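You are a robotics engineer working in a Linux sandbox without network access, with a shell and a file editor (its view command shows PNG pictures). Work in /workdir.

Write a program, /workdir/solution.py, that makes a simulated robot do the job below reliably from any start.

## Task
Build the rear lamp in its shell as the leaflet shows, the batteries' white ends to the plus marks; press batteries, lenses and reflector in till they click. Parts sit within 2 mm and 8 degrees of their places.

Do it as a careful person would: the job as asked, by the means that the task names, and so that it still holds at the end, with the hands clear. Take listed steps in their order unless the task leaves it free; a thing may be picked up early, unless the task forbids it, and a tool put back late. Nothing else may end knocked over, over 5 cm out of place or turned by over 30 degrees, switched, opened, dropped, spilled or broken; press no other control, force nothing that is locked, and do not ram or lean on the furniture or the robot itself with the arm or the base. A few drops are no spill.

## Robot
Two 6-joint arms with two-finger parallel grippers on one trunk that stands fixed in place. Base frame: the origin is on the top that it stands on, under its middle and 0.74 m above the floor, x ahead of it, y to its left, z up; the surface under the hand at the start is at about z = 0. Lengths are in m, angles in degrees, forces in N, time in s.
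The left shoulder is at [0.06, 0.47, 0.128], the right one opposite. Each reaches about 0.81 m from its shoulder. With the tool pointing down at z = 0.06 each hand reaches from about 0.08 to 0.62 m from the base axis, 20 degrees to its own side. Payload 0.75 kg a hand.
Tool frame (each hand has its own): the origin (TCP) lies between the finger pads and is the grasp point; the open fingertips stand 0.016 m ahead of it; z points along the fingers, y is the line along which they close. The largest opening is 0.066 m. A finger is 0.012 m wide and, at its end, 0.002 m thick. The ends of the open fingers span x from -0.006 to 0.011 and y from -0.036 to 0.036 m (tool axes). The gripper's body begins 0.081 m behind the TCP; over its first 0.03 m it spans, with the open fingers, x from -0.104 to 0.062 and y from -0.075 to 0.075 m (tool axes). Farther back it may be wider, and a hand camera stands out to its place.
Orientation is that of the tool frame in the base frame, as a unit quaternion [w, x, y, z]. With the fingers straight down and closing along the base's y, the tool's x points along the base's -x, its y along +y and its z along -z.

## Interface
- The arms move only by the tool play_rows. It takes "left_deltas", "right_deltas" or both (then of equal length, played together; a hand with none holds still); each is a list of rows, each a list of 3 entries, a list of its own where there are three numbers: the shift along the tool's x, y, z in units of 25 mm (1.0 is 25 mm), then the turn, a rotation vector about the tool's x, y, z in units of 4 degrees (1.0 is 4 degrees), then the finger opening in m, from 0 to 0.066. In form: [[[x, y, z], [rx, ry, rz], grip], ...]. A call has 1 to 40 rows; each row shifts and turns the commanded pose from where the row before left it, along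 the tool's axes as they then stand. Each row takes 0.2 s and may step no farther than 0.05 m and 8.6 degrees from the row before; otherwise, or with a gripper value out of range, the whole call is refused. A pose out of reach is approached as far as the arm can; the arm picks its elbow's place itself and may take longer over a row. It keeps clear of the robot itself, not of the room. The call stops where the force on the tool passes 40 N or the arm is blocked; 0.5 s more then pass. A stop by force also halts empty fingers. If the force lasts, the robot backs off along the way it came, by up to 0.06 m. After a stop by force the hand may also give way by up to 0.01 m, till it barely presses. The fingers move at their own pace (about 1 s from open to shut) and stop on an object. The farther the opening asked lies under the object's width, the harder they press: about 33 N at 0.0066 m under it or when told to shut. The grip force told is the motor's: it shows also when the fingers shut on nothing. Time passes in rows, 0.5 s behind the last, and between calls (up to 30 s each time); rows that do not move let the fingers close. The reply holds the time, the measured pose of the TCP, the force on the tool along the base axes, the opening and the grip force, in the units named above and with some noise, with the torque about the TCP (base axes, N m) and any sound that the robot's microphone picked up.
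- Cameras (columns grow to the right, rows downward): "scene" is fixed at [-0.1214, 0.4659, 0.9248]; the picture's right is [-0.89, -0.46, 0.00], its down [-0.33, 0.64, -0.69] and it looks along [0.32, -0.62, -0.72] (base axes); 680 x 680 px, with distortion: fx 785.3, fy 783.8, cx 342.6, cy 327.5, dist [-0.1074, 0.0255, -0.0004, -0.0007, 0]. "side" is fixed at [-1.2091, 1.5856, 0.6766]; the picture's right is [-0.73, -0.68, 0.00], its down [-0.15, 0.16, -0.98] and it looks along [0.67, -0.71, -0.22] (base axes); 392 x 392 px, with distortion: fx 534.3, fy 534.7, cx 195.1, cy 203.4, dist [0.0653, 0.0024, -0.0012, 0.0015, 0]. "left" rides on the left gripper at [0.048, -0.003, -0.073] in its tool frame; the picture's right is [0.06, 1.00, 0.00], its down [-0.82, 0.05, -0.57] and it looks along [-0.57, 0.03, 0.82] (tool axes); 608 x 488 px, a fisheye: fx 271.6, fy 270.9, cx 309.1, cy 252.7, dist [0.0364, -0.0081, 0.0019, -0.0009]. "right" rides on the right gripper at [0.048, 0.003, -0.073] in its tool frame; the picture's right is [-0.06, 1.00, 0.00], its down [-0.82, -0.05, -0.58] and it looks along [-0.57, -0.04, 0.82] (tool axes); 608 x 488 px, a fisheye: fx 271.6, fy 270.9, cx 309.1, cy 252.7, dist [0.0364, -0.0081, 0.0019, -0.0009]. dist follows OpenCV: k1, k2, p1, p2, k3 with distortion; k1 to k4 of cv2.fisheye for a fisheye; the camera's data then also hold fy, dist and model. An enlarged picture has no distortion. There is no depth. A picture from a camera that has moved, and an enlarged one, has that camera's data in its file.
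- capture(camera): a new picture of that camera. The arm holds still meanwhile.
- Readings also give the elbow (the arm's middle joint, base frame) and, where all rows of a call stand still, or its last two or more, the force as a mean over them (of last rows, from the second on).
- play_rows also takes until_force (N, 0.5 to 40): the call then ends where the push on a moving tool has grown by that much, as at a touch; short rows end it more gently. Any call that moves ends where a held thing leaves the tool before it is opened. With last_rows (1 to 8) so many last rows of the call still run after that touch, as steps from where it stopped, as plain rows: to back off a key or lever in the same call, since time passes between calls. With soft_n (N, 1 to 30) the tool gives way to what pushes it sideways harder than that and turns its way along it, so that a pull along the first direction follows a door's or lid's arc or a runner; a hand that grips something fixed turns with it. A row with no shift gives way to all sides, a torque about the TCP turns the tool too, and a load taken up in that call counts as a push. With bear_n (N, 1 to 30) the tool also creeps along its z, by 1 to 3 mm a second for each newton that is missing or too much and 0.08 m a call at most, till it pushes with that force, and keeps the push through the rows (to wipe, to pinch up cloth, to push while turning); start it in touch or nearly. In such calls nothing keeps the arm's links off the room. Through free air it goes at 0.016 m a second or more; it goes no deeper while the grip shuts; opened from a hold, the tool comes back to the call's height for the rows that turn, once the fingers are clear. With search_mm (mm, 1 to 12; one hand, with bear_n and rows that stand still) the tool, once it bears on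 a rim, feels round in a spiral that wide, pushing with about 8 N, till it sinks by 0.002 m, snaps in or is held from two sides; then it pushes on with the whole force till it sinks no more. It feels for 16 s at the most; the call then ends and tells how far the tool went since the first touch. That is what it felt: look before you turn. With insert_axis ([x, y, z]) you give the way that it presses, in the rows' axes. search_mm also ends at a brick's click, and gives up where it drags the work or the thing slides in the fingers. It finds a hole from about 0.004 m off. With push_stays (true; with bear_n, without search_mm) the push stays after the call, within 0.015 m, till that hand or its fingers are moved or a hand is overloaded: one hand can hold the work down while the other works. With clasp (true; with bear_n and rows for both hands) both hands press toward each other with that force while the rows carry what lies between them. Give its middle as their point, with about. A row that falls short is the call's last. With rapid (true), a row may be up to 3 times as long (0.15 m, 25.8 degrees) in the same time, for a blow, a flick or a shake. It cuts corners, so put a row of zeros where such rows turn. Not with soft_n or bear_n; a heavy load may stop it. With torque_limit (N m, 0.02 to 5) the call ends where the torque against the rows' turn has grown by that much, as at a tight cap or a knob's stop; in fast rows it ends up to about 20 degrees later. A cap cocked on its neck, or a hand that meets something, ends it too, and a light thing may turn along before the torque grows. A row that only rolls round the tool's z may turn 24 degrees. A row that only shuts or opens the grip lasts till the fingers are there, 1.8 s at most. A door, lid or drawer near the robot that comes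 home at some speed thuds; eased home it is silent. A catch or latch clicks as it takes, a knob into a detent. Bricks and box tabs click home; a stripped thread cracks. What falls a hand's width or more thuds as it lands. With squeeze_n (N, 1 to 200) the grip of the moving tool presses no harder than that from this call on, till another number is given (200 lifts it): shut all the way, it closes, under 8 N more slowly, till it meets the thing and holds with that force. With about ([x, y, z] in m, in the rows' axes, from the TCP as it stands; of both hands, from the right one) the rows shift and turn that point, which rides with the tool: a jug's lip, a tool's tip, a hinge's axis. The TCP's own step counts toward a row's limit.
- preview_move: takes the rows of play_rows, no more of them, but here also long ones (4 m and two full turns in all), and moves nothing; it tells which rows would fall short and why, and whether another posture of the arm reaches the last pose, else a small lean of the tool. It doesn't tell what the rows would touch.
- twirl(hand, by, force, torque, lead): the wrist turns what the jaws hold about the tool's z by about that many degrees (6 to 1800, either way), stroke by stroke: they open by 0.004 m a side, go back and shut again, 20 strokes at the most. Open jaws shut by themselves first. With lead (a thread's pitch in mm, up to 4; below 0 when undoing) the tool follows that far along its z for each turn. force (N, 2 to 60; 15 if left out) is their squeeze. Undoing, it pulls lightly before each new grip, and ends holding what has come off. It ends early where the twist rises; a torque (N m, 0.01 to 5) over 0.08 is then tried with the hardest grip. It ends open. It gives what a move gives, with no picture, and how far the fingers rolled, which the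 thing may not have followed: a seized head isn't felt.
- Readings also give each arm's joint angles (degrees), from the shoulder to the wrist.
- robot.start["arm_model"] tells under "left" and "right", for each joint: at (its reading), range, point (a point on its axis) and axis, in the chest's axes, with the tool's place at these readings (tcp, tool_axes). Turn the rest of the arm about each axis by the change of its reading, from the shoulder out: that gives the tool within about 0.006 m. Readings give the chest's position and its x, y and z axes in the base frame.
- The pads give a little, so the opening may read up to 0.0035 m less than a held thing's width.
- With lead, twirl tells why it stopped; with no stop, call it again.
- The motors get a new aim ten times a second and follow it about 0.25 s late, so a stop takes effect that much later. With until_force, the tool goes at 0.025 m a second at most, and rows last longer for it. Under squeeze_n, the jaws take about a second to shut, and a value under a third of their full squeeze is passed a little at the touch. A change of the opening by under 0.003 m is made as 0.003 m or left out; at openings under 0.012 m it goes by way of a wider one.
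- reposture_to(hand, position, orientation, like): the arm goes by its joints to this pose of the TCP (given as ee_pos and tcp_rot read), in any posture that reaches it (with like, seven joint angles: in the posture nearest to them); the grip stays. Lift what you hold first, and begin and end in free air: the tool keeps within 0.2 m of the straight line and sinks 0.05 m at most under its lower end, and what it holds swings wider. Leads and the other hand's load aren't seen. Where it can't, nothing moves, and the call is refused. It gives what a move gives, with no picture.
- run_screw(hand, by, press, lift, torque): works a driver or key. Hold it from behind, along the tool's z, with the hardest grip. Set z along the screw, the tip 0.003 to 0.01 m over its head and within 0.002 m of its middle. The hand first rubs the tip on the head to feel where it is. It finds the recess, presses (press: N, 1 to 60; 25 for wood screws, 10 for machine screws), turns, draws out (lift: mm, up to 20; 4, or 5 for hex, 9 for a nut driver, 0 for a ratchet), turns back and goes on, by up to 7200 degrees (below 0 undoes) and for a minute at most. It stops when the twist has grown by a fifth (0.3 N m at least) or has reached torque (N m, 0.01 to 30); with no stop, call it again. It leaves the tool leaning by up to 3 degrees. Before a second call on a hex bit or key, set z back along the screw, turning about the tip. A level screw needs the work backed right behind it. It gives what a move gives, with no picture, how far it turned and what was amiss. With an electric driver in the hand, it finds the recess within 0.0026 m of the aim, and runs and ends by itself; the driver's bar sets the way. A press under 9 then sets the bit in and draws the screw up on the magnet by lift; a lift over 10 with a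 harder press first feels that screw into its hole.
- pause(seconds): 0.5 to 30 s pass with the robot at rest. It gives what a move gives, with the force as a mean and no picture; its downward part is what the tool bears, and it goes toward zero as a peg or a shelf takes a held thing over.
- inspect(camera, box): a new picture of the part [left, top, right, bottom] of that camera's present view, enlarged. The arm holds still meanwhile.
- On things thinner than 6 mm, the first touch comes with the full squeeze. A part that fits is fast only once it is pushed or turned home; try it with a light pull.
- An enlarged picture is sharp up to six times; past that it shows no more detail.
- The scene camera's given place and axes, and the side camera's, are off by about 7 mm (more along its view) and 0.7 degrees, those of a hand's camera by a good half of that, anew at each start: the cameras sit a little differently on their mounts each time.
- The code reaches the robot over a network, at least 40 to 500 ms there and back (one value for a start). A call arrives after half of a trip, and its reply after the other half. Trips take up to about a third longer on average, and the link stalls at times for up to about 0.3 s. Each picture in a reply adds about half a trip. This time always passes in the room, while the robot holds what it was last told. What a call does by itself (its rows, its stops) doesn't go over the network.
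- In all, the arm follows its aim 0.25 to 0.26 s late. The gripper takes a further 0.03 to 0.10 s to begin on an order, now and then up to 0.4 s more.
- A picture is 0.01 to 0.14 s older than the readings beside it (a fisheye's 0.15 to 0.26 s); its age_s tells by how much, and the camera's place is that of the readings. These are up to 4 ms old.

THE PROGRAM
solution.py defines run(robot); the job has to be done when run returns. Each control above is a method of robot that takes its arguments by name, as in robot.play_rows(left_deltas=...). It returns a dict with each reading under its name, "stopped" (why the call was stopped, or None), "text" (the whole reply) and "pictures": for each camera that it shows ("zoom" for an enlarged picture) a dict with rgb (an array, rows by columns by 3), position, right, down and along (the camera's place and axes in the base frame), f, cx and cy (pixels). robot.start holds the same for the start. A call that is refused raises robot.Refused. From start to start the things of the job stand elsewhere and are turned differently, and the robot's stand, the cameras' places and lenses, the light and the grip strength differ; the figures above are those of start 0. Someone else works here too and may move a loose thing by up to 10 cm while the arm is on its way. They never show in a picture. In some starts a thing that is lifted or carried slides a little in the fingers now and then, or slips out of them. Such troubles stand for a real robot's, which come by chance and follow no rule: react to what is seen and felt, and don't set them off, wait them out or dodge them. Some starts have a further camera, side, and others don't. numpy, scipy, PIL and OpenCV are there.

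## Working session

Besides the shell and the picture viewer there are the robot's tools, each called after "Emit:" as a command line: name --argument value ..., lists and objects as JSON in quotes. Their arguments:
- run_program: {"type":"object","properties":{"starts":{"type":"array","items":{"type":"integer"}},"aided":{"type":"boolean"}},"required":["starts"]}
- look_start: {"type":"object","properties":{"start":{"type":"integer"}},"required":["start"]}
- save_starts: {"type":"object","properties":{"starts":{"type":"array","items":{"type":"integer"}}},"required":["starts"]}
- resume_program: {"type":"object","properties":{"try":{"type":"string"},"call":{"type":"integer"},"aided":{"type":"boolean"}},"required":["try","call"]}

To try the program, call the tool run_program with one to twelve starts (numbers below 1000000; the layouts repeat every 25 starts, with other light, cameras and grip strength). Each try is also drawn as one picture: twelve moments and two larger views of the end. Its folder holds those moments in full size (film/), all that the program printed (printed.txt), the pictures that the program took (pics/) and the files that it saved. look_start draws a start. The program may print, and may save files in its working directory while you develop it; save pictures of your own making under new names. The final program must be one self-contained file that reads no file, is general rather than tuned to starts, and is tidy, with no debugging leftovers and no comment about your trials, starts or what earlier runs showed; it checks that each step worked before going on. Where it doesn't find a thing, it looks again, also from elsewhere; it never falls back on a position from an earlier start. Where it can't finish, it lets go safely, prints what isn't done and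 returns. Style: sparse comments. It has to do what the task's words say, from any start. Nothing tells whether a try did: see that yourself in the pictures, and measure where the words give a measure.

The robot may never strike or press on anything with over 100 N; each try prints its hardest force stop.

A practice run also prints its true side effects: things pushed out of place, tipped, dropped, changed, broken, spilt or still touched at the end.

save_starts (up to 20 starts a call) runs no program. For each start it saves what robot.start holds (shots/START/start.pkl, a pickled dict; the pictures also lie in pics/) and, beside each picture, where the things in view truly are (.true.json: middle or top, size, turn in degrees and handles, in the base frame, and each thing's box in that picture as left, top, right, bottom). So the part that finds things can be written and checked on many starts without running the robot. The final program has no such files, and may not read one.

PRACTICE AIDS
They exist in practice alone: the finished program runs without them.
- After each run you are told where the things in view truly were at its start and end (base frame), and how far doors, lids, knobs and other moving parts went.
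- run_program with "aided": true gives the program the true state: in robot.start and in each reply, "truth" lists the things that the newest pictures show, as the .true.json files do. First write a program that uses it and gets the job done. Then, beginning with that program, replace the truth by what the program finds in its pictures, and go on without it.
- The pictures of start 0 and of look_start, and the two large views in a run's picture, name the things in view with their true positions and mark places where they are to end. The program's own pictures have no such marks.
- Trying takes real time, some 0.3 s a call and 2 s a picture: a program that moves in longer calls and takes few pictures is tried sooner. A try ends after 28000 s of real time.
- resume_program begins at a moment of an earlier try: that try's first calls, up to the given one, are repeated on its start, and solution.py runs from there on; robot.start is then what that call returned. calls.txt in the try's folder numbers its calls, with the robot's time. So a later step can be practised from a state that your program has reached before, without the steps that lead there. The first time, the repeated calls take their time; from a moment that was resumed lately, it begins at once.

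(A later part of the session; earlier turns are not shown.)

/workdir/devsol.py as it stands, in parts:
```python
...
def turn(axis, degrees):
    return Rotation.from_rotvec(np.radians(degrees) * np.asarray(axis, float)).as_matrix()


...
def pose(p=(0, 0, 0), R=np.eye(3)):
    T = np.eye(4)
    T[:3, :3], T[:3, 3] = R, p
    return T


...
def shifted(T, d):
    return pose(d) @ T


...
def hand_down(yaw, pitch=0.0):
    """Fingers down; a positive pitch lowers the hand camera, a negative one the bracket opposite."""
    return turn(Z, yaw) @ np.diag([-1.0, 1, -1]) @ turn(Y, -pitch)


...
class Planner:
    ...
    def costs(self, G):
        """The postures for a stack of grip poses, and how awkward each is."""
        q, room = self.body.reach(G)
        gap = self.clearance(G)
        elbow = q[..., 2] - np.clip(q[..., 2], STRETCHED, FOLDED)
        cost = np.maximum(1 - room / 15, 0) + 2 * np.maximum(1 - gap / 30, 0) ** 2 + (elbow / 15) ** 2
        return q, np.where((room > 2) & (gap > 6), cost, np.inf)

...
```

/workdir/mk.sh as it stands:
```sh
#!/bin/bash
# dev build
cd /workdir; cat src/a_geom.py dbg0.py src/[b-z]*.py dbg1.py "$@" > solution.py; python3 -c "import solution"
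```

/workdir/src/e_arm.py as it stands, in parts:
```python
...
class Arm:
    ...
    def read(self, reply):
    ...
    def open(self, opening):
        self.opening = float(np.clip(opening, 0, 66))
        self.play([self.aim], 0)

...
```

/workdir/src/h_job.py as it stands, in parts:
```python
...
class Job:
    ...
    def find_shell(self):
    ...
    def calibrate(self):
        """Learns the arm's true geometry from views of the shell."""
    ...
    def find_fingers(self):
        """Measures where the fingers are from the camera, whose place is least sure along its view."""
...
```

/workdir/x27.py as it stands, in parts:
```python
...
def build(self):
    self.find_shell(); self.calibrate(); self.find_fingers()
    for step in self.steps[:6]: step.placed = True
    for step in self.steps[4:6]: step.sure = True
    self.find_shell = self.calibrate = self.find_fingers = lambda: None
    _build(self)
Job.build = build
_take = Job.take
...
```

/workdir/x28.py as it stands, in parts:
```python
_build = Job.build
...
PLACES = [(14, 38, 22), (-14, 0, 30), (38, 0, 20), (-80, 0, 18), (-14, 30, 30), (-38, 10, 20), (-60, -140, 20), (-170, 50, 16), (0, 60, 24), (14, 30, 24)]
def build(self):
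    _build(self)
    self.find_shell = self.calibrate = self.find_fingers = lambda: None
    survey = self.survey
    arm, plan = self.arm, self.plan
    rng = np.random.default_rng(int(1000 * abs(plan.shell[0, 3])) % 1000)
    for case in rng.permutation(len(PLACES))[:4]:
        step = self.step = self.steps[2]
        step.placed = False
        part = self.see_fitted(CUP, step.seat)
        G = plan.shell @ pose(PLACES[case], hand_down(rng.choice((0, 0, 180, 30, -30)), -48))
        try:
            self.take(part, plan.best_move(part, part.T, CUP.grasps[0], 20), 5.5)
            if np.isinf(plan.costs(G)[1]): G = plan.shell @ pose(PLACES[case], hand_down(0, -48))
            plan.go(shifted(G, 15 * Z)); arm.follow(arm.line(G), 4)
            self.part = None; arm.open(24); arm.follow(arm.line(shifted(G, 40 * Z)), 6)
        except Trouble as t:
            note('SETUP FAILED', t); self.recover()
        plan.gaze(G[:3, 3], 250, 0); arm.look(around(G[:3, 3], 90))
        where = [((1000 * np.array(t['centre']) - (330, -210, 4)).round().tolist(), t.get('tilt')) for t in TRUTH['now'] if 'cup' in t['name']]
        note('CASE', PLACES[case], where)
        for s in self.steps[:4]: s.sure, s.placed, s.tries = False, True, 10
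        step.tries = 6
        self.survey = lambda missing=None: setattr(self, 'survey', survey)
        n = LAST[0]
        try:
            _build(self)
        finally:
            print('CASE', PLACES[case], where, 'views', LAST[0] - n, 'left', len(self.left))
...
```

```bash
cd /workdir && cat src/g_find.py
```

```text
# ---------------------------------------------------------------- finding things in a picture

class Sheet:
    """A view as it would look from straight above, true at one height, with a pixel for each mm."""

    def __init__(self, view, height, white=np.ones(3), half=180):
        eye = view.camera[:3, 3]
        along = view.camera[:3, :3] @ unit(np.r_[np.array(view.rgb.shape[1::-1]) / 2 - view.centre, view.f])
        corner = (eye + along * (height - eye[2]) / min(along[2], -0.3))[:2] - half
        self.height, self.view = height, view
        self.points = np.dstack(np.mgrid[:2 * half, :2 * half, :1][..., 0]) + np.r_[corner, height]
        self.uv = view.pixels(carry(inv(view.camera), self.points)).astype(np.float32)
        self.seen = view.inside(self.uv, 1)
        shrink = max(view.f / norm(eye - self.points[half, half]) * 0.35, 0.5)
        smooth = cv2.GaussianBlur(view.rgb, (0, 0), shrink)
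        self.rgb = cv2.remap(smooth, self.uv, None, cv2.INTER_LINEAR, borderMode=cv2.BORDER_REPLICATE) / white
        self.level = np.log(self.rgb + 10).astype(np.float32)

    def blank(self, corners):
        """Leaves out what a body with these corners covers."""
        mask = np.zeros(self.view.rgb.shape[:2], np.uint8)
        uv = self.view.pixels(carry(inv(self.view.camera), corners))
        cv2.fillConvexPoly(mask, cv2.convexHull(np.clip(uv, -5000, 5000).astype(np.int32)), 1)
        self.seen &= cv2.remap(mask, self.uv, None, cv2.INTER_NEAREST) == 0

    def match(self, layers, size, yaws):
        """The best response to a turned stencil, and its turn. layers: pairs of a map and its weights over u, v."""
        x, y = np.mgrid[-size:size + 1, -size:size + 1]
        responses = []
        for yaw in np.radians(yaws):
            u, v = x * np.cos(yaw) + y * np.sin(yaw), y * np.cos(yaw) - x * np.sin(yaw)
            responses.append(sum(cv2.filter2D((layer * self.seen).astype(np.float32), -1, weights(u, v).astype(np.float32),
                                              borderType=cv2.BORDER_CONSTANT) for layer, weights in layers))
        return np.max(responses, 0), np.array(yaws)[np.argmax(responses, 0)]

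    def peaks(self, response, yaw, least, spacing, count):
        """The strength, place and turn of the best responses."""
        found = np.argwhere((response == ndimage.maximum_filter(response, 2 * spacing + 1)) & (response > least) & self.seen)
        found = sorted(map(tuple, found), key=lambda at: -response[at])[:count]
        return [(response[at], self.points[at], yaw[at]) for at in found]


def mean_over(mask):
    return mask / mask.sum()


def spot_shell(view):
    """Where a dark box stands between four blue corners, or None."""
    sheet = Sheet(view, 10)
    r, g, b = np.moveaxis(sheet.level, 2, 0)
    blue, dark = ramp(b - r, 0.2, 0.4), ramp(np.percentile(g[sheet.seen], 80) - g, 0.5, 0.9) * ramp(r - b, 0.4, 0.25)

    def corners(u, v):
        return mean_over((abs(u) < 41) & (abs(v) < 80) & (abs(u) > 12) & (abs(v) > 45) & ((abs(u) > 29) | (abs(v) > 68)))

    def box(u, v):
        return mean_over((abs(u) < 27) & (abs(v) < 66))

    layers = [(blue, lambda u, v: corners(u, v) - box(u, v)), (dark, lambda u, v: box(u, v) / 2)]
    for _, place, yaw in sheet.peaks(*sheet.match(layers, 92, range(-90, 90, 4)), 0.7, 30, 1):
        note('spot', _, place, yaw)  #D
        return pose(place * (1, 1, 0.4), turn(Z, yaw))


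def facing(view, shell):
    """Turns the shell's pose so that the pocket with the contacts and the lettering is at -x."""
    floor = np.array([(x, y, 4) for x in np.arange(-18, -9.0) for y in np.arange(-52, 53.0)])
    contrast = []
    for side in (1, -1):
        uv = view.pixels(carry(inv(view.camera) @ shell, floor * (side, 1, 1))).astype(np.float32)
        contrast.append(cv2.remap(view.rgb, uv[None], None, cv2.INTER_LINEAR).std())
    note('facing', np.array(contrast))  #D
    return shell if contrast[0] > contrast[1] else shell @ pose(R=turn(Z, 180))


def mat_white(view, shell):
    """The colour that the white mat has in this camera."""
    sheet = Sheet(view, shell[2, 3])
    near = sheet.rgb[sheet.seen & (norm(sheet.points - shell[:3, 3], axis=2) < 125)]
    white = np.median(near[near.sum(1) > np.median(near.sum(1))], 0)
    return white / white.mean()


def colour_map(level, colour):
    r, g, b = np.moveaxis(level, -1, 0)
    if colour == 'green':
        return ramp(g - r, 0.1, 0.35) * ramp(g - b, 0, 0.12)
    if colour == 'red':
        return ramp(r - g, 0.25, 0.6) * ramp(g - b - 0.6 * (r - g), 0.15, -0.1)
    if colour == 'yellow':
        return ramp(g - b, 0.5, 0.85) * ramp(r - g, 0.4, 0.28)
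    return ramp(r - g, 0.22, 0.33) * ramp(g - b, 0.2, 0.4) * ramp(r - g, 0.9, 0.7)


def slopes(sheet):
    """Edge strength from 0 to 1, with twice the edge's direction as its phase."""
    gx, gy = (cv2.Sobel(sheet.level.mean(2), cv2.CV_32F, *d, scale=1 / 8) for d in ((1, 0), (0, 1)))
    return (gy + 1j * gx) ** 2 / (gx ** 2 + gy ** 2 + 0.03 ** 2)


def rings(sheet):
    """How much each point looks like the middle of a cup's rim."""
    def ring(u, v):
        return mean_over(abs(np.hypot(u, v) - 7.4) < 1.5) * np.exp(2j * np.arctan2(v, u))

    slope = slopes(sheet)
    return sheet.match([(slope.real, lambda u, v: ring(u, v).real), (slope.imag, lambda u, v: ring(u, v).imag)], 10, [0])[0]


def patch_stencil(long, wide):
    def stencil(u, v):
        out = np.maximum(abs(u) - long, abs(v) - wide)
        return mean_over(out < 0) - mean_over((out > 3) & (out < 8))
    return stencil


def spots(sheet, kind, thorough):
    """The strength, place and turn of what may be a part of this kind."""
    long, wide = kind.patch
    if kind.colour:
        response, yaw = sheet.match([(colour_map(sheet.level, kind.colour), patch_stencil(long, wide))], long + 9,
                                    range(0, 180, 6 if long > wide else 180))
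        return sheet.peaks(response, yaw, 0.3, wide + 4, 4)
    response, yaw = sheet.match([(abs(slopes(sheet)), patch_stencil(long, wide))], long + 9, [0])
    return sheet.peaks(np.maximum(rings(sheet), response * thorough), yaw, 0.25, 8, 6)


def on_bare_ground(sheet, place):
    """A cup stands on bare ground, unlike a wheel's hub."""
    distance = np.where(sheet.seen, norm((sheet.points - place)[..., :2], axis=2), np.inf)
    near, far = (sheet.level[abs(distance - r) < 3].mean(1) for r in (14.5, 30))
    return max(ramp(np.median(near) - np.median(far), -0.3, -0.14), 0.2) if len(near) and len(far) else 1.0


def marks(view, T):
    """How plainly the front of a red part at T shows the lens's hole, and the reflector's prisms."""
    square_on = unit(carry(inv(T), view.camera[:3, 3]) - 22 * Z)[2]
    front = np.dstack(np.mgrid[-50:50:0.3, -12:12:0.3, 22:23][..., 0])
    uv = view.pixels(carry(inv(view.camera) @ T, front)).astype(np.float32)
    level = np.log(cv2.remap(view.rgb, uv, None, cv2.INTER_LINEAR) + np.float32(20))
    u, v = 0.3 * np.mgrid[-28:29, -28:29]
    out, sector = np.hypot(u, v) - 6.5, heading((u, v)) // 30 % 12
    stencils = [np.subtract(*(mean_over((sector == k) & (abs(out - r) < 0.6)) for r in (0.7, -0.7))) for k in range(12)]
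    ring = np.percentile([norm(cv2.filter2D(level, -1, stencil), axis=2) for stencil in stencils], 25, axis=0)[:, 33:48].max(1)
    hole = np.log(max(ring[159:175].max() / (np.median(ring) + 0.003) / 2.7, 1))
    grain = np.clip(level - cv2.GaussianBlur(level, (0, 0), 4), -0.05, 0.05)[:, 13:67, 0]
    power = (abs(np.fft.rfft(grain, axis=0)) ** 2).sum(1) + 1e-9
    prisms = 10 * max(power[39:47].sum() / power.sum() - 0.12, 0)
    return np.array([hole * (abs(square_on) > 0.4), prisms * (square_on > 0.4)])


def resting(kind, up, place, yaw):
    """A part that lies over that place with this direction up and its length turned by yaw."""
    T = pose(R=turn(Z, yaw) @ (turn(X, 180) if up[2] == -1 else swing(up, Z)))
    T = shifted(T, place - carry(T, kind.middle))
    return shifted(T, Z * (place[2] - kind.bottom(T)))


def lying_doubt(kind, T, shift, tilt, yaw):
    """The doubt about a part that lies on the table; it tilts about its top, which is best seen."""
    top = kind.middle + T[2, :3] * (kind.high - kind.low) / 2
    doubts = doubt((shift, shift, min(shift, 3), tilt, tilt, yaw), pose(top, T[:3, :3].T))
    doubts[5] *= not kind.round
    return doubts


def oddness(kind, T):
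    """What it takes to believe that a part lies otherwise than usual."""
    up = T[2, 2]
    return 0.0 if abs(up - kind.rests[0][2]) < 0.5 else 0.14 if up < -0.5 and kind.round else 0.07


def slide(kind, view, found, doubts, covers):
    """Tries the fit of a red part farther along its length, since glare can pass for its ends."""
    T, least = found[0], found[1] + 0.05
    for x in range(-28, 29, 4) if kind.colour == 'red' else ():
        other = fit(kind.shape, view, T @ pose(x * X), doubts, covers, 1000)
        if other[1] > least:
            note('  SLID', x, other[1], found[1])  #D
            found, least = other, other[1]
    return found


def recognise(view, kind, rests, place, yaw, ground, covers):
    """The different ways that a part may lie at a spot, the best first."""
    eye, found = view.camera[:3, 3], []
    for k, up in enumerate(rests):
        rolled = kind.round and k == 1
        for more in range(0, 360, 30) if rolled else (0,) if kind.fold <= 180 and up[2] else (0, 180):
            T = resting(kind, up, np.r_[place[:2], ground], yaw + more)
            middle = carry(T, kind.middle)
            patch = eye + (place - eye) * (middle[2] - eye[2]) / (place[2] - eye[2])
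            T = shifted(T, patch - middle + 5.5 * T[:3, 2] * (kind is BATTERY))
            for shift, tilt in ((4, 5), (0.7, 3)) if kind.long else ((2.5, 6), (0.4, 9), (0.3, 2)):
                doubts = lying_doubt(kind, T, shift, tilt, 4 * shift if rolled else 1 + shift)
                T, score = fit(kind.shape, view, T, doubts, covers, int(800 * (1 + shift)))
            T, score = slide(kind, view, (T, score), lying_doubt(kind, T, 1.5, 2, 2), covers)
            found.append(Part(kind, T, score - oddness(kind, T)))
    ways = []
    for part in by_merit(found):
        if all(angle(part.T[:3, 2], way.T[:3, 2]) > 40 or kind is BOARD for way in ways):
            ways.append(part)
    return ways


def polish(kind, view, T, covers):
    """Fits a lying part again from many guesses near T, since it may lean on something."""
    best = fit(kind.shape, view, T, lying_doubt(kind, T, 1.5, 2, 2), covers, 3000)
    T, least = best[0], best[1] + 0.03
    spread = lying_doubt(kind, T, 4, 4, 0) if kind.long else lying_doubt(kind, T, 0.3, 12, 0)
    for d in np.random.default_rng(0).normal(size=(16, 6)):
        guess = T @ twist(spread @ d)
        found = fit(kind.shape, view, guess, lying_doubt(kind, guess, 2 if kind.long else 0.6, 4, 1), covers, 1000)
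        if found[1] > least:
            best, least = found, found[1]
    return slide(kind, view, best, lying_doubt(kind, T, 1.5, 2, 2), covers)


def nearby_edges(view, scale):
    """For each of eight directions, how plain an edge across it is near each point of the shrunk picture."""
    maps = []
    for c, s in (turn(Z, 22.5 * k)[:2, 0] for k in range(8)):
        across, along = (norm(a * view.slopes[0] + b * view.slopes[1], axis=2) for a, b in ((c, s), (-s, c)))
        clean = cv2.resize(np.maximum(across - 1.5 * along - 0.004, 0), None, fx=scale, fy=scale, interpolation=cv2.INTER_AREA)
        maps.append(cv2.GaussianBlur(cv2.dilate(clean / (clean + 0.015), np.ones((3, 3))), (0, 0), 0.8))
    return np.array(maps)


def triangulate(kind, views, places):
    """A small round part as all these views bear it out best, at any of the places and with its axis any way."""
    middle = places.mean(0)
    Ts = [pose(middle, turn(Z, yaw) @ turn(Y, tilt)) @ pose(-kind.middle) for tilt in range(0, 181, 15)
          for yaw in np.linspace(0, 360, 1 + round(23 * np.sin(np.radians(tilt))), False)]
    votes, found = np.ones((len(Ts), len(places)), np.float32), []
    for view in views:
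        back = inv(view.camera)
        scale = 2 * carry(back, middle)[2] / view.f
        maps = nearby_edges(view, scale)
        windows = np.lib.stride_tricks.sliding_window_view(np.pad(maps, ((0,), (40,), (40,))), maps.shape[1:], (1, 2))
        where = tuple(((view.pixels(carry(back, places)) + 0.5) * scale - 0.5).T[::-1])
        for T, vote in zip(Ts, votes):
            uv, normal, weight, _ = visible_edges(kind.shape, back @ T, view, ())
            u, v = np.rint((uv - view.pixels(carry(back, middle))) * scale + 40).astype(int).T
            way = np.rint(heading(normal.T) / 22.5).astype(int) % 8
            weight /= np.sqrt(np.bincount(way, weight)[way])
            vote *= ndimage.map_coordinates(np.tensordot(weight / weight.sum(), windows[way, v, u], 1), where, order=1)
    for k in np.argsort(-votes.max(1))[:10]:
        T = shifted(Ts[k], places[votes[k].argmax()] - middle)
        for view in 2 * views:
            T, _ = fit(kind.shape, view, T, lying_doubt(kind, T, 0.5, 3, 0), tries=300)
        scores = [fit(kind.shape, view, T, lying_doubt(kind, T, 0.5, 1, 0), tries=240)[1] for view in views]
        found.append(Part(kind, T, (np.mean(scores) + votes[k].max() ** (1 / len(views))) / 2))
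        found[-1].info = np.r_[scores, votes[k].max() ** (1 / len(views))]  #D
    for p in by_merit(found)[:3]: note('    tri', p.merit, p.info, p.middle, p.T[:3, 2])  #D
    return by_merit(found)[0]


def by_merit(parts):
    return sorted(parts, key=lambda part: -part.merit)


def sift(found):
    """The likeliest few of each kind, each once. What lies within a larger part is likely a piece of that."""
    kept = []
    for kind in KINDS:
        larger, same = [p for p in kept if p.merit > 0.4 and not kind.long], []
        for part in (p for p in found if p.kind is kind):
            part.merit *= 0.3 if any(p.distance(part.middle) < 2 for p in larger) else 1
        for part in by_merit(p for p in found if p.kind is kind and p.merit > 0.08):
            if len(same) < 6 and all(p.distance(part.middle) > 2 for p in same):
                same.append(part)
        kept += same
    return kept


def free_spots(view, shell, white, room):
    """Bare places on the mat with that much room all round, the roomiest first."""
    sheet = Sheet(view, shell[2, 3], white)
    r, g, b = np.moveaxis(sheet.level, 2, 0)
    bare = sheet.seen & (abs(slopes(sheet)) < 0.5) & (abs(r - b) < 0.2) & (g > np.percentile(g[sheet.seen], 90) - 0.7)
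    gap = ndimage.distance_transform_edt(bare)
    return [place for _, place, _ in sheet.peaks(gap, gap, room, 25, 1)]
```

```bash
cd /workdir && python3 - <<'P'
s=open('x28.py').read()
s=s.replace("""    _build(self)
    self.find_shell = self.calibrate""","""    self.find_shell(); self.calibrate(); self.find_fingers()
    for step in self.steps[:6]: step.placed = True
    for step in self.steps[4:6]: step.sure = True
    self.find_shell = self.calibrate = self.find_fingers = lambda: None
    _build(self)
    self.find_shell = self.calibrate""",1)
s+='''
_run = run
def run(robot):
    robot.start['pictures'] = robot.capture(camera='right')['pictures']
    _run(robot)
'''
open('x29.py','w').write(s)
P
./mk.sh x29.py; grep -n "TRUTH" dbg1.py | head -3; grep -n "TRUTH" src/e_arm.py
```

```text
45:    if a[0] in ('  fitted', '  engaged', 'TROUBLE', '  shell') and TRUTH.get('now') and NAME[0]:
46:        th = TRUTH['now']; S = [t for t in th if t['name'] == 'lamp shell']
159:        TRUTH.update(now=reply.get('truth'), keys=list(reply))  #D
```

Emit:
resume_program --try "092_start276" --call 278 --aided true

```text
start 276: the program ran to its end; ended at 957 s after 281 calls; force stops 0; side effects: none; picture: runs/093_start276/film.png
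truly, at the start (base frame, m): circuit board middle [0.19, -0.066, 0.01], turned -119.0 degrees; mirror cup middle [0.458, -0.4, 0.009], turned 3.0 degrees; mirror cup middle [0.389, -0.328, 0.009], turned 46.0 degrees; lamp button middle [0.367, -0.384, 0.01], turned 140.0 degrees; battery middle [0.334, -0.344, 0.009], turned -82.0 degrees; side lens middle [0.36, 0.001, 0.006], turned 90.0 degrees; battery middle [0.249, -0.269, 0.009], turned -81.0 degrees; side lens middle [0.264, -0.064, 0.007], turned 0.0 degrees; lamp lens middle [0.19, -0.161, 0.015], turned -168.0 degrees; reflector middle [0.301, -0.459, 0.013], turned 100.0 degrees; new jockey wheel middle [0.238, 0.355, 0.015], turned -90.0 degrees; lamp shell middle [0.33, -0.21, 0.012], turned -90.0 degrees; cage plate middle [0.44, 0.222, 0.014], turned -90.0 degrees; new jockey wheel middle [0.238, 0.27, 0.015], turned -90.0 degrees; leaflet middle [0.629, 0.25, 0.133], turned -90.0 degrees; leaflet middle [0.614, -0.245, 0.133], turned -95.0 degrees
truly, at the end (base frame, m): circuit board middle [0.345, -0.209, 0.018], turned -90.0 degrees; mirror cup middle [0.345, -0.231, 0.019], turned 141.0 degrees; mirror cup middle [0.345, -0.187, 0.019], turned -46.0 degrees; lamp button middle [0.345, -0.209, 0.027], turned -119.0 degrees; battery middle [0.317, -0.185, 0.016], turned -90.0 degrees; side lens middle [0.36, 0.001, 0.006], turned 90.0 degrees; battery middle [0.317, -0.234, 0.016], turned -90.0 degrees; side lens middle [0.264, -0.064, 0.007], turned 0.0 degrees; lamp lens middle [0.19, -0.161, 0.015], turned -167.0 degrees; reflector middle [0.301, -0.459, 0.013], turned 100.0 degrees; lamp shell middle [0.331, -0.209, 0.012], turned -90.0 degrees; leaflet middle [0.614, -0.245, 0.133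], turned -95.0 degrees; scrap tray middle [0.295, 0.082, 0.011], turned -90.0 degrees; worn jockey wheel middle [0.47, 0.053, 0.003], turned -90.0 degrees; new jockey wheel middle [0.238, 0.355, 0.015], turned -90.0 degrees; cage plate middle [0.44, 0.222, 0.014], turned -90.0 degrees
CASE (14, 30, 24) [([15.0, -21.0, 15.0], 0), ([15.0, 23.0, 15.0], 0)] views 7 left 0
CASE (14, 38, 22) [([15.0, -21.0, 15.0], 0), ([24.0, 41.0, 16.0], 1)] views 28 left 0
CASE (-14, 0, 30) [([15.0, -21.0, 15.0], 0), ([15.0, 23.0, 15.0], 0)] views 7 left 0
CASE (-14, 30, 30) [([15.0, -21.0, 15.0], 0), ([15.0, 23.0, 15.0], 0)] views 7 left 0
The rear lamp is built.
```

```bash
cd /workdir; grep -n "CASE\|TAKE\|SETUP\|TROUBLE\|tri " runs/093_start276/log.txt | cut -c1-220
```

```text
50: 26 TAKE mirror cup cost 0.14 at [13.21 21.8  14.41] axis [-0.02  0.    1.  ] grip [ 0.97  0.26  0.02  0.02  0.   -1.   13.24 21.8  13.21]
60: 28 SETUP FAILED out of reach
76: 29 CASE (14, 30, 24) [([15.0, -21.0, 15.0], 0), ([15.0, 23.0, 15.0], 0)]
93: 38 TAKE mirror cup cost 6.44 at [13.97 22.53 14.7 ] axis [-0.01 -0.    1.  ] grip [-1.   -0.   -0.01  0.01  0.01 -1.   13.98 22.54 13.5 ]
102: 40 CASE (14, 38, 22) [([15.0, -21.0, 15.0], 0), ([24.0, 41.0, 16.0], 1)]
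119: 49 TROUBLE mirror cup did not seat
121: 54     tri 0.77 [0.77 0.77 0.71 0.8 ] [ 352.64 -171.98   21.95] [-0.03 -0.    1.  ]
122: 54     tri 0.76 [0.75 0.76 0.71 0.79] [ 352.64 -171.99   21.94] [-0.03 -0.    1.  ]
123: 54     tri 0.76 [0.78 0.76 0.7  0.77] [ 352.65 -171.99   21.94] [-0.03 -0.    1.  ]
127: 54 TAKE mirror cup cost 8.24 at [23.93 40.06 15.99] axis [-0.03 -0.    1.  ] grip [-0.79  0.62 -0.01  0.03  0.01 -1.   23.96 40.07 14.79]
179: 70 TAKE mirror cup cost 5.45 at [13.95 22.47 14.76] axis [-0.01 -0.    1.  ] grip [-1.    0.   -0.01  0.01  0.01 -1.   13.97 22.48 13.56]
190: 72 SETUP FAILED out of reach
206: 73 CASE (-14, 0, 30) [([15.0, -21.0, 15.0], 0), ([15.0, 23.0, 15.0], 0)]
223: 82 TAKE mirror cup cost 11.65 at [13.95 22.6  14.69] axis [-0.01 -0.    1.  ] grip [-1.    0.   -0.01  0.01  0.   -1.   13.97 22.6  13.49]
231: 84 SETUP FAILED out of reach
246: 85 CASE (-14, 30, 30) [([15.0, -21.0, 15.0], 0), ([15.0, 23.0, 15.0], 0)]
```

```bash
cd /workdir && cat src/f_plan.py | sed -n 1,150p; grep -n "def hand_down" -A6 src/a_geom.py
```

```text
# ---------------------------------------------------------------- choosing postures and ways

class Box:
    """Something in the way, which the fingers keep room from."""

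    def __init__(self, T, low, high, room):
        self.T, self.low, self.high, self.room = T, np.array(low), np.array(high), room

    @property
    def middle(self):
        return carry(self.T, (self.low + self.high) / 2)

    def distance(self, points):
        out = abs(carry(inv(self.T), points) - (self.low + self.high) / 2) - (self.high - self.low) / 2
        return norm(np.maximum(out, 0), axis=-1) + np.minimum(out.max(-1), 0)


class Part(Box):
    """A part, or what may be one: merit tells how well the pictures bear it out."""

    def __init__(self, kind, T, merit=1.0, room=5):
        super().__init__(T, kind.low, kind.high, room)
        self.kind, self.merit = kind, merit


@dataclass
class Move:
    cost: float = np.inf
    grasp: Grasp = None
    hold: np.ndarray = None  # the grip in the part's frame
    end: np.ndarray = None   # where the part goes


def trunk_gap(G):
    """How far the hand is from the trunk, a foot with a post that leans backward."""
    x, y, z = np.moveaxis(carry(G, OUTLINE), -1, 0)
    return (np.hypot(x + 0.58 * np.maximum(z - 100, 0), y) - np.interp(z, (45, 70, 110), (58, 46, 32))).min(-1)


def push_over(G):
    """Two poses by which a leaning hand pushes a part over: the upper finger comes onto it, and then draws off level."""
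    down = -np.sign(G[2, 1]) * G[:3, 1]
    return shifted(G, 4.5 * down), shifted(G, 4.5 * down + 24 * unit(down * (1, 1, 0)))


class Planner:
    """Keeps the hand clear of the table, the parts, the robot's own posts and the leaflets behind the mat."""

    def __init__(self, arm, steps):
        self.arm, self.body, self.steps = arm, arm.body, steps
        self.fixed, self.loose, self.strayed, self.answers = [], [], pose(), {}

    @property
    def shell(self):
        return self.body.fixture @ self.strayed

    @property
    def fitted(self):
        return [Part(step.kind, self.shell @ step.seat, room=2) for step in self.steps if step.placed]

    @property
    def likely(self):
        return [part for part in self.loose if part.merit > 0.3]

    def in_shell(self, part):
        return (abs(carry(inv(self.shell), part.middle)[:2]) < (30, 69)).all()

    def ground(self, kind, place):
        """The height of what a loose part lies on there: the bench, the shell's floor or the board."""
        x, y, _ = carry(inv(self.shell), place)
        if kind.long or abs(x) > 29 or abs(y) > 58:
            return self.shell[2, 3] - 2
        return self.shell[2, 3] + (BOARD_SEAT[2, 3] + 1.6 if x > 0 and self.steps[0].placed else FLOOR + 2)

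    def clearance(self, G):
        points = carry(G, BULK)
        gaps = [points[..., 2] - 5, norm(points[..., :2] - self.arm.chain.points[0, :2], axis=-1) - 75]
        if self.body.fixture is not None:
            x, y, z = np.moveaxis(carry(inv(self.body.fixture), points), -1, 0)
            gaps[0] = z
            gaps += [np.maximum(z - 30, np.maximum(abs(x) - 30, abs(y) - 70)), 0.9 * (self.back - 30 - points[..., 0]) + 0.45 * z]
        return np.minimum(np.min(gaps + [part.distance(points) for part in self.likely], axis=(0, -1)), trunk_gap(G))

    @property
    def back(self):
        """Where the leaflets stand."""
        return self.body.fixture[0, 3] + 190

    def costs(self, G):
        """The postures for a stack of grip poses, and how awkward each is."""
        q, room = self.body.reach(G)
        gap = self.clearance(G)
        elbow = q[..., 2] - np.clip(q[..., 2], STRETCHED, FOLDED)
        cost = np.maximum(1 - room / 15, 0) + 2 * np.maximum(1 - gap / 30, 0) ** 2 + (elbow / 15) ** 2
        return q, np.where((room > 2) & (gap > 6), cost, np.inf)

    def outward(self, G):
        """Away from the arm's own base or the trunk: of length one close to them, and nil farther off."""
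        base, trunk = (G[:3, 3] - self.arm.chain.points[0]) * (1, 1, 0), G[:3, 3] * (1, 1, 0)
        return unit(base) * ramp(norm(base), 220, 150) + unit(trunk) * ramp(norm(trunk), 170, 110)

    def above(self, G, height):
        """Over G, and clear of the robot's own body. The last of the way down lies in the plane between the fingers."""
        out, height = self.outward(G), max(height, 0)
        return shifted(G, height * (Z + 0.8 * out) - 0.8 * min(height, 12) * (out @ G[:3, 1]) * G[:3, 1])

    def rise(self, q, height):
        """The postures from q up to that height. A stretched arm gets there by its shoulder."""
        G = self.body.grip(q)
        if q[2] > STRETCHED:
            with suppress(Unreachable):
                return self.arm.line(self.above(G, height - G[2, 3]), q)
        return [q - (0, max(height - G[2, 3], 0) / 9, 0, 0, 0, 0)]

    def allows(self, G):
        """Asks the robot whether it can come down to G, with room to spare from its own body."""
        if G.tobytes() not in self.answers:
            near = shifted(G, -8 * self.outward(G))
            down = self.body.reach(np.array([self.above(near, height) for height in (60, 28, 12, 0)]))[0]
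            over = np.linspace(self.arm.q, down[0], 5)[1:-1]
            self.answers[G.tobytes()] = max(self.arm.preview(np.r_[over, down]), default=0) <= len(over)
        return self.answers[G.tobytes()]

    def way(self, postures):
        """Through these postures by the joints, at an even height."""
        path = np.concatenate([np.linspace(a, b, int(abs(b - a).max() / 4) + 2)[1:] for a, b in zip(postures, postures[1:])])
        G = self.body.grip(path)
        ends = self.body.grip(np.array([postures[0], postures[-1]]))[:, 2, 3]
        G[:, 2, 3] = np.maximum(G[:, 2, 3], np.linspace(*ends, len(path) + 1)[1:])
        lifted, reached = self.body.solve(G, path)
        return list(np.where(reached[:, None], lifted, path)), self.clearance(G).min()

    def go(self, G):
        """Up, over and down to G."""
        arm = self.arm
        q, room = self.body.reach(G)
        if room < 0 or self.clearance(G) < 0:
            raise Unreachable('out of reach')
        now = arm.grip
        if norm(apart(G, now)[[0, 1, 3, 4, 5]]) < 12 and abs(q - arm.q).max() < 60:
            arm.follow(arm.line(G), 10)
            return
        up, down = self.rise(arm.q, TRAVEL), [q] + self.rise(q, TRAVEL)
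        over, gap = self.way([up[-1], down[-1]])
        if gap < min(20, self.clearance(np.array([now, G])).min() - 2):
            hub = self.body.reach(pose(np.r_[MIDDLE, 115], hand_down(0)))[0]
            over = self.way([up[-1], np.r_[hub[:5], up[-1][5]], np.r_[hub[:5], q[5]], down[-1]])[0]
        arm.follow(up + over + down[-2::-1])
114:def hand_down(yaw, pitch=0.0):
115-    """Fingers down; a positive pitch lowers the hand camera, a negative one the bracket opposite."""
116-    return turn(Z, yaw) @ np.diag([-1.0, 1, -1]) @ turn(Y, -pitch)
117-
118-
119-def heading(v):
120-    return np.degrees(np.arctan2(v[1], v[0]))
```

```bash
cd /workdir && python3 - <<'P'
s=open('x29.py').read()
s=s.replace("""            if np.isinf(plan.costs(G)[1]): G = plan.shell @ pose(PLACES[case], hand_down(0, -48))
""","""            Gs = [plan.shell @ pose(np.add(PLACES[case], (0, 0, 4)), hand_down(y) @ turn(X, r)) for y in range(0, 360, 30) for r in (52, -52)]
            Gs = [g for g in Gs if np.isfinite(plan.costs(g)[1]) and np.isfinite(plan.costs(shifted(g, 15 * Z))[1])]
            G = Gs[rng.integers(len(Gs))]
""")
s=s.replace("self.part = None; arm.open(24);","self.part = None; arm.open(34);")
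open('x29.py','w').write(s)
P
./mk.sh x29.py
```

```text
(no output)
```

Emit:
resume_program --try "092_start276" --call 278 --aided true

```text
start 276: the program ran to its end; ended at 1603 s after 374 calls; force stops 0; side effects: none; picture: runs/094_start276/film.png
truly, at the start (base frame, m): circuit board middle [0.19, -0.066, 0.01], turned -119.0 degrees; mirror cup middle [0.458, -0.4, 0.009], turned 3.0 degrees; mirror cup middle [0.389, -0.328, 0.009], turned 46.0 degrees; lamp button middle [0.367, -0.384, 0.01], turned 140.0 degrees; battery middle [0.334, -0.344, 0.009], turned -82.0 degrees; side lens middle [0.36, 0.001, 0.006], turned 90.0 degrees; battery middle [0.249, -0.269, 0.009], turned -81.0 degrees; side lens middle [0.264, -0.064, 0.007], turned 0.0 degrees; lamp lens middle [0.19, -0.161, 0.015], turned -168.0 degrees; reflector middle [0.301, -0.459, 0.013], turned 100.0 degrees; new jockey wheel middle [0.238, 0.355, 0.015], turned -90.0 degrees; lamp shell middle [0.33, -0.21, 0.012], turned -90.0 degrees; cage plate middle [0.44, 0.222, 0.014], turned -90.0 degrees; new jockey wheel middle [0.238, 0.27, 0.015], turned -90.0 degrees; leaflet middle [0.629, 0.25, 0.133], turned -90.0 degrees; leaflet middle [0.614, -0.245, 0.133], turned -95.0 degrees
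truly, at the end (base frame, m): circuit board middle [0.344, -0.21, 0.018], turned -90.0 degrees; mirror cup middle [0.344, -0.232, 0.019], turned 140.0 degrees; mirror cup middle [0.329, -0.153, 0.02], turned -82.0 degrees; lamp button middle [0.344, -0.21, 0.027], turned -119.0 degrees; battery middle [0.317, -0.185, 0.016], turned -90.0 degrees; side lens middle [0.36, 0.001, 0.006], turned 90.0 degrees; battery middle [0.317, -0.234, 0.016], turned -90.0 degrees; side lens middle [0.264, -0.064, 0.007], turned 0.0 degrees; lamp lens middle [0.19, -0.161, 0.015], turned -168.0 degrees; reflector middle [0.301, -0.459, 0.013], turned 100.0 degrees; lamp shell middle [0.331, -0.209, 0.012], turned -90.0 degrees; leaflet middle [0.614, -0.245, 0.133], turned -95.0 degrees; scrap tray middle [0.295, 0.082, 0.011], turned -90.0 degrees; worn jockey wheel middle [0.47, 0.053, 0.003], turned -90.0 degrees; new jockey wheel middle [0.238, 0.355, 0.015], turned -90.0 degrees; cage plate middle [0.44, 0.222, 0.014], turned -90.0 degrees
Trying again: the mirror cup has gone.
Trying again: something is in the way of the fingers.
Trying again: the mirror cup has gone.
Trying again: the mirror cup has gone.
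Trying again: something is in the way of the fingers.
CASE (0, 60, 24) [([14.0, -22.0, 15.0], 0), ([-1.0, 57.0, 16.0], 0)] views 118 left 2
Stopped: the mirror cup cannot be fitted. Not fitted: mirror cup, button.
```

```bash
cd /workdir; grep -n "CASE\|TAKE\|SETUP\|TROUBLE\|tri " runs/094_start276/log.txt | cut -c1-200
```

```text
55: 26 TAKE mirror cup cost 0.14 at [13.48 22.11 14.48] axis [-0.02  0.    1.  ] grip [ 0.97  0.26  0.02  0.02  0.   -1.   13.5  22.11 13.28]
63: 28 CASE (0, 60, 24) [([14.0, -22.0, 15.0], 0), ([-1.0, 57.0, 16.0], 0)]
80: 37 TROUBLE mirror cup did not seat
82: 42     tri 0.47 [0.19 0.2  0.72 0.57] [ 325.44 -174.08   16.05] [ 1.  -0.  -0.1]
83: 42     tri 0.47 [0.16 0.76 0.26 0.54] [ 324.32 -172.7    14.66] [ 0.95 -0.   -0.3 ]
84: 42     tri 0.44 [0.61 0.2  0.19 0.55] [ 323.4  -169.86   20.86] [0.93 0.01 0.38]
135: 69     tri 0.35 [0.1  0.15 0.39 0.48] [ 386.47 -245.25   11.04] [ 0.94 -0.01  0.34]
136: 69     tri 0.33 [0.1  0.16 0.45 0.42] [ 386.92 -246.27    9.75] [ 0.94 -0.    0.34]
137: 69     tri 0.31 [0.17 0.12 0.23 0.44] [ 386.08 -251.48    8.26] [0.29 0.83 0.47]
139: 73     tri 0.38 [0.46 0.17 0.18 0.5 ] [ 388.52 -185.08   12.63] [-1.   -0.    0.01]
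140: 73     tri 0.38 [0.48 0.17 0.16 0.49] [ 388.97 -180.94   12.65] [ 1.    0.   -0.03]
141: 73     tri 0.35 [0.18 0.24 0.17 0.51] [ 391.06 -181.89    8.73] [-0.94  0.02  0.35]
143: 78     tri 0.44 [0.29 0.16 0.24 0.65] [ 343.45 -232.79   12.38] [-0.24 -0.6   0.76]
144: 78     tri 0.44 [0.41 0.26 0.21 0.58] [ 342.02 -234.02   12.47] [ 0.16  0.04 -0.99]
145: 78     tri 0.43 [0.3  0.18 0.25 0.63] [ 343.44 -232.83   12.34] [-0.24 -0.6   0.76]
147: 82     tri 0.62 [0.66 0.68 0.72 0.56] [309.78 223.44   7.58] [-0.    0.59  0.81]
148: 82     tri 0.58 [0.53 0.59 0.74 0.53] [309.6  229.29  11.  ] [ 0.   -0.61 -0.79]
149: 82     tri 0.38 [0.27 0.27 0.28 0.49] [310.42 228.52  13.65] [-0.11 -0.77 -0.63]
153: 82 TAKE mirror cup cost 5.79 at [-20.23 435.37   2.52] axis [-0.    0.59  0.81] grip [ -0.97   0.21  -0.15   0.26   0.73  -0.63 -19.47 438.61   2.09]
155: 83 TROUBLE the mirror cup has gone
157: 87     tri 0.63 [0.74 0.57 0.75 0.57] [310.28 231.66   9.08] [ 0.   -0.59 -0.8 ]
158: 87     tri 0.54 [0.5  0.55 0.54 0.55] [310.04 221.86   8.28] [0.02 0.59 0.81]
159: 87     tri 0.48 [0.68 0.11 0.7  0.47] [308.08 232.78  16.27] [-0.99  0.    0.1 ]
163: 87 TAKE mirror cup cost 6.31 at [-19.75 443.59   4.04] axis [ 0.   -0.59 -0.8 ] grip [ -0.97   0.2   -0.16   0.26   0.72  -0.64 -18.98 444.7    1.15]
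166: 88 TROUBLE something is in the way of the fingers
168: 92     tri 0.64 [0.69 0.7  0.7  0.57] [310.39 220.47  10.04] [0.  0.6 0.8]
169: 92     tri 0.63 [0.75 0.56 0.75 0.58] [310.4  231.49   9.49] [ 0.   -0.62 -0.78]
170: 92     tri 0.60 [0.75 0.55 0.75 0.52] [310.35 231.72   9.31] [ 0.   -0.62 -0.78]
174: 92 TAKE mirror cup cost 5.18 at [-19.62 432.39   4.97] axis [0.  0.6 0.8] grip [ -0.97   0.21  -0.15   0.26   0.72  -0.65 -18.85 435.62   4.46]
176: 93 TROUBLE the mirror cup has gone
178: 97     tri 0.53 [0.67 0.25 0.66 0.53] [310.52 215.97  12.22] [0.01 0.54 0.84]
179: 97     tri 0.51 [0.64 0.22 0.74 0.49] [310.25 230.74   9.89] [ 0.   -0.57 -0.82]
180: 97     tri 0.45 [0.57 0.1  0.6  0.47] [307.42 232.43  12.33] [-0.99  0.    0.15]
246:127     tri 0.35 [0.13 0.17 0.35 0.49] [ 386.2  -250.96   10.14] [0.96 0.01 0.28]
247:127     tri 0.33 [0.31 0.12 0.23 0.44] [ 388.7  -245.04   13.77] [-0.06  0.96  0.27]
248:127     tri 0.31 [0.39 0.1  0.1  0.43] [ 390.51 -243.52    8.82] [-0.91 -0.01  0.41]
250:131     tri 0.38 [0.52 0.16 0.15 0.49] [ 388.74 -182.18   12.82] [ 1.    0.   -0.03]
251:131     tri 0.36 [0.41 0.14 0.17 0.49] [ 388.67 -180.24   11.92] [-1. -0. -0.]
252:131     tri 0.34 [0.19 0.21 0.17 0.5 ] [ 390.85 -182.04    8.95] [-0.94  0.01  0.35]
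254:136     tri 0.41 [0.23 0.28 0.33 0.54] [ 342.51 -212.82   16.06] [ 0.    0.99 -0.15]
255:136     tri 0.40 [0.26 0.15 0.36 0.54] [ 345.13 -222.     26.45] [0.9  0.01 0.44]
256:136     tri 0.39 [0.27 0.25 0.22 0.53] [ 343.71 -212.17   18.79] [-0.05 -0.98 -0.21]
258:140     tri 0.62 [0.68 0.68 0.71 0.54] [309.97 222.57   8.03] [-0.    0.59  0.81]
259:140     tri 0.58 [0.51 0.54 0.74 0.57] [309.75 228.52  11.47] [ 0.   -0.61 -0.79]
260:140     tri 0.56 [0.49 0.51 0.74 0.54] [309.63 229.29  10.88] [ 0.   -0.61 -0.79]
264:140 TAKE mirror cup cost 5.64 at [-20.04 434.5    2.97] axis [-0.    0.59  0.81] grip [ -0.97   0.21  -0.15   0.26   0.73  -0.64 -19.27 437.74   2.52]
266:141 TROUBLE the mirror cup has gone
268:145     tri 0.63 [0.75 0.62 0.75 0.56] [310.36 230.61   9.99] [ 0.   -0.59 -0.81]
269:145     tri 0.60 [0.58 0.71 0.67 0.55] [310.08 222.25   8.28] [0.   0.56 0.83]
270:145     tri 0.45 [0.59 0.1  0.6  0.48] [307.71 232.13  12.81] [-0.99  0.    0.13]
274:145 TAKE mirror cup cost 18.08 at [-19.67 442.53   4.95] axis [ 0.   -0.59 -0.81] grip [ -1.    -0.    -0.    -0.     0.76  -0.65 -19.67 443.76   1.53]
277:146 TROUBLE something is in the way of the fingers
```

```bash
cd /workdir && python3 - <<'P'
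import cv2,numpy as np,glob
d='runs/094_start276/'
fs=[d+f'o{n:03d}.jpg' for n in (28,40,41,42,80,81,82,83)]
import os
ims=[cv2.resize(cv2.imread(f),(380,380)) if os.path.exists(f) else np.zeros((380,380,3),np.uint8) for f in fs]
cv2.imwrite('v/a.png',np.vstack([np.hstack(ims[:4]),np.hstack(ims[4:])]))
P
```

```text
(no output)
```

View /workdir/v/a.png

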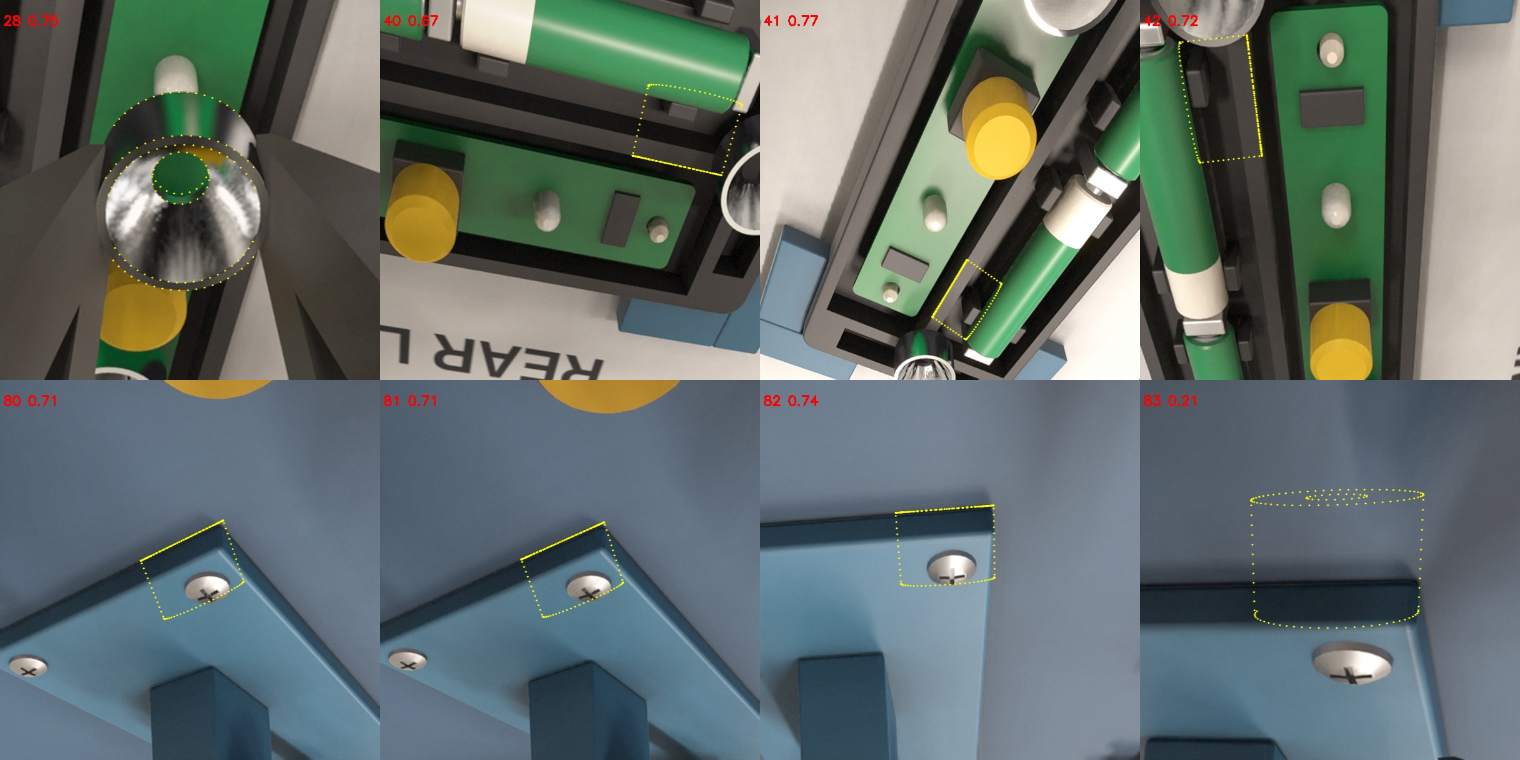

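```bash
cd /workdir && grep -H "tri " runs/08[7-9]_*/log.txt runs/09[01]_*/log.txt | cut -c1-140 | awk 'NR%3==1'; ls runs/0[89]*/hunt*.pkl | wc -l; grep -n "CUP" src/c_models.py; sed -n '/^def fit/,/^$/p' src/b_fit.py; sed -n '/def gaze/,/^$/p' src/f_plan.py
```

```text
runs/091_start279/log.txt: 31     tri 0.67 [0.49 0.57 0.63 0.78] [ 358.81 -183.84   20.52] [ 1.   -0.   -0.03]
runs/091_start279/log.txt: 41     tri 0.60 [0.51 0.55 0.48 0.68] [ 249.76 -207.85   11.6 ] [-0.5   0.87  0.  ]
16
206:CUP = Kind('mirror cup', cup_shape(), (7.8, 7.8, 0, 10), None, (7, 7), 15, (Z, X, -Z),
220:KINDS = LENS, REFLECTOR, BOARD, SIDE, BATTERY, BUTTON, CUP
228:ON_BOARD = [(CUP, pose((-LED, 0, 1.6))), (CUP, pose((LED, 0, 1.6))), (BUTTON, pose((0, 0, 8.5)))]
229:OVER_CUPS = 16.5  # how far above its seat the lens's edge meets the cups' rims
def fit(shape, view, guess, doubts, covers=(), tries=1500):
    """The pose of a shape near the guess, and the share of its edges that the picture bears out."""
    T, rng, gone = inv(view.camera) @ guess, np.random.default_rng(0), np.zeros(6)
    covers = [(cover, inv(view.camera) @ where, grow) for cover, where, grow in covers]
    for stage in range(3):
        uv, normal, weight, J = visible_edges(shape, T, view, covers)
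        if len(uv) < 12:
            return guess, 0.0
        J = J @ doubts
        if stage == 0:
            reach = int(np.clip(2.5 * np.percentile(norm(J, axis=1), 75), 6, 70))
            place, merit = edge_peaks(view, uv, normal, reach)
            blur = max(1.5, reach / 14)
            table = (merit[..., None] * np.exp(-0.5 * ((np.arange(-reach - 1, reach + 2) - place[..., None]) / blur) ** 2)).max(1)
            table[:, [0, -1]] = 0
            d = rng.normal(size=(tries, 6)) * rng.uniform(0.2, 1.2, (tries, 1))
            for spread in (0.3, 0.12, 0):
                at = np.clip(np.rint(d @ J.T).astype(int) + reach + 1, 0, 2 * reach + 2)
                d = d[np.argsort(-(table[np.arange(len(J)), at] @ weight))[:30]]
                if spread:
                    d = np.r_[d, np.repeat(d, tries // 60, 0) + rng.normal(size=(30 * (tries // 60), 6)) * spread]
            d, widths = d[::3], np.geomspace(1.3 * blur, 1.2, 7)
        else:
            place, merit = edge_peaks(view, uv, normal, 6)
            d, widths = np.zeros((1, 6)), (1.6, 1.2, 1.0, 0.9, 0.9)
        d, score = anneal(place, merit, weight, J, d, -gone, widths)
        best = np.argmax(score - ((d + gone) ** 2).sum(1))
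        T, gone = T @ twist(doubts @ d[best]), gone + d[best]
    return view.camera @ T, score[best] / weight.sum()
    def gaze(self, point, distance, pitch=0, yaw=None):
        """Goes where the camera sees the point from about that far, clear of the fingers."""
        options = np.array(list(product(range(-180, 180, 15), pitch + np.array([0, 15, -15, 30, -30, -45]), (1, 1.25, 1.6))))
        G = np.array([pose(point, hand_down(y, p)) @ pose(-CAMERA - far * distance * turn(Y, -8) @ Z) for y, p, far in options])
        q, cost = self.costs(G)
        yaws, pitches, far = options.T
        cost += abs(pitches - pitch) / 15 + 10 * (far - 1) + np.where((G[:, 2, 3] < 38) | (q[:, 2] > FOLDED), np.inf, 0)
        cost += abs(q - self.arm.q).max(1) / 200 if yaw is None else abs(wrap(yaws - yaw)) / 30
        if not np.isfinite(cost.min()):
            raise Unreachable('nowhere to look from')
        self.go(G[cost.argmin()])
```

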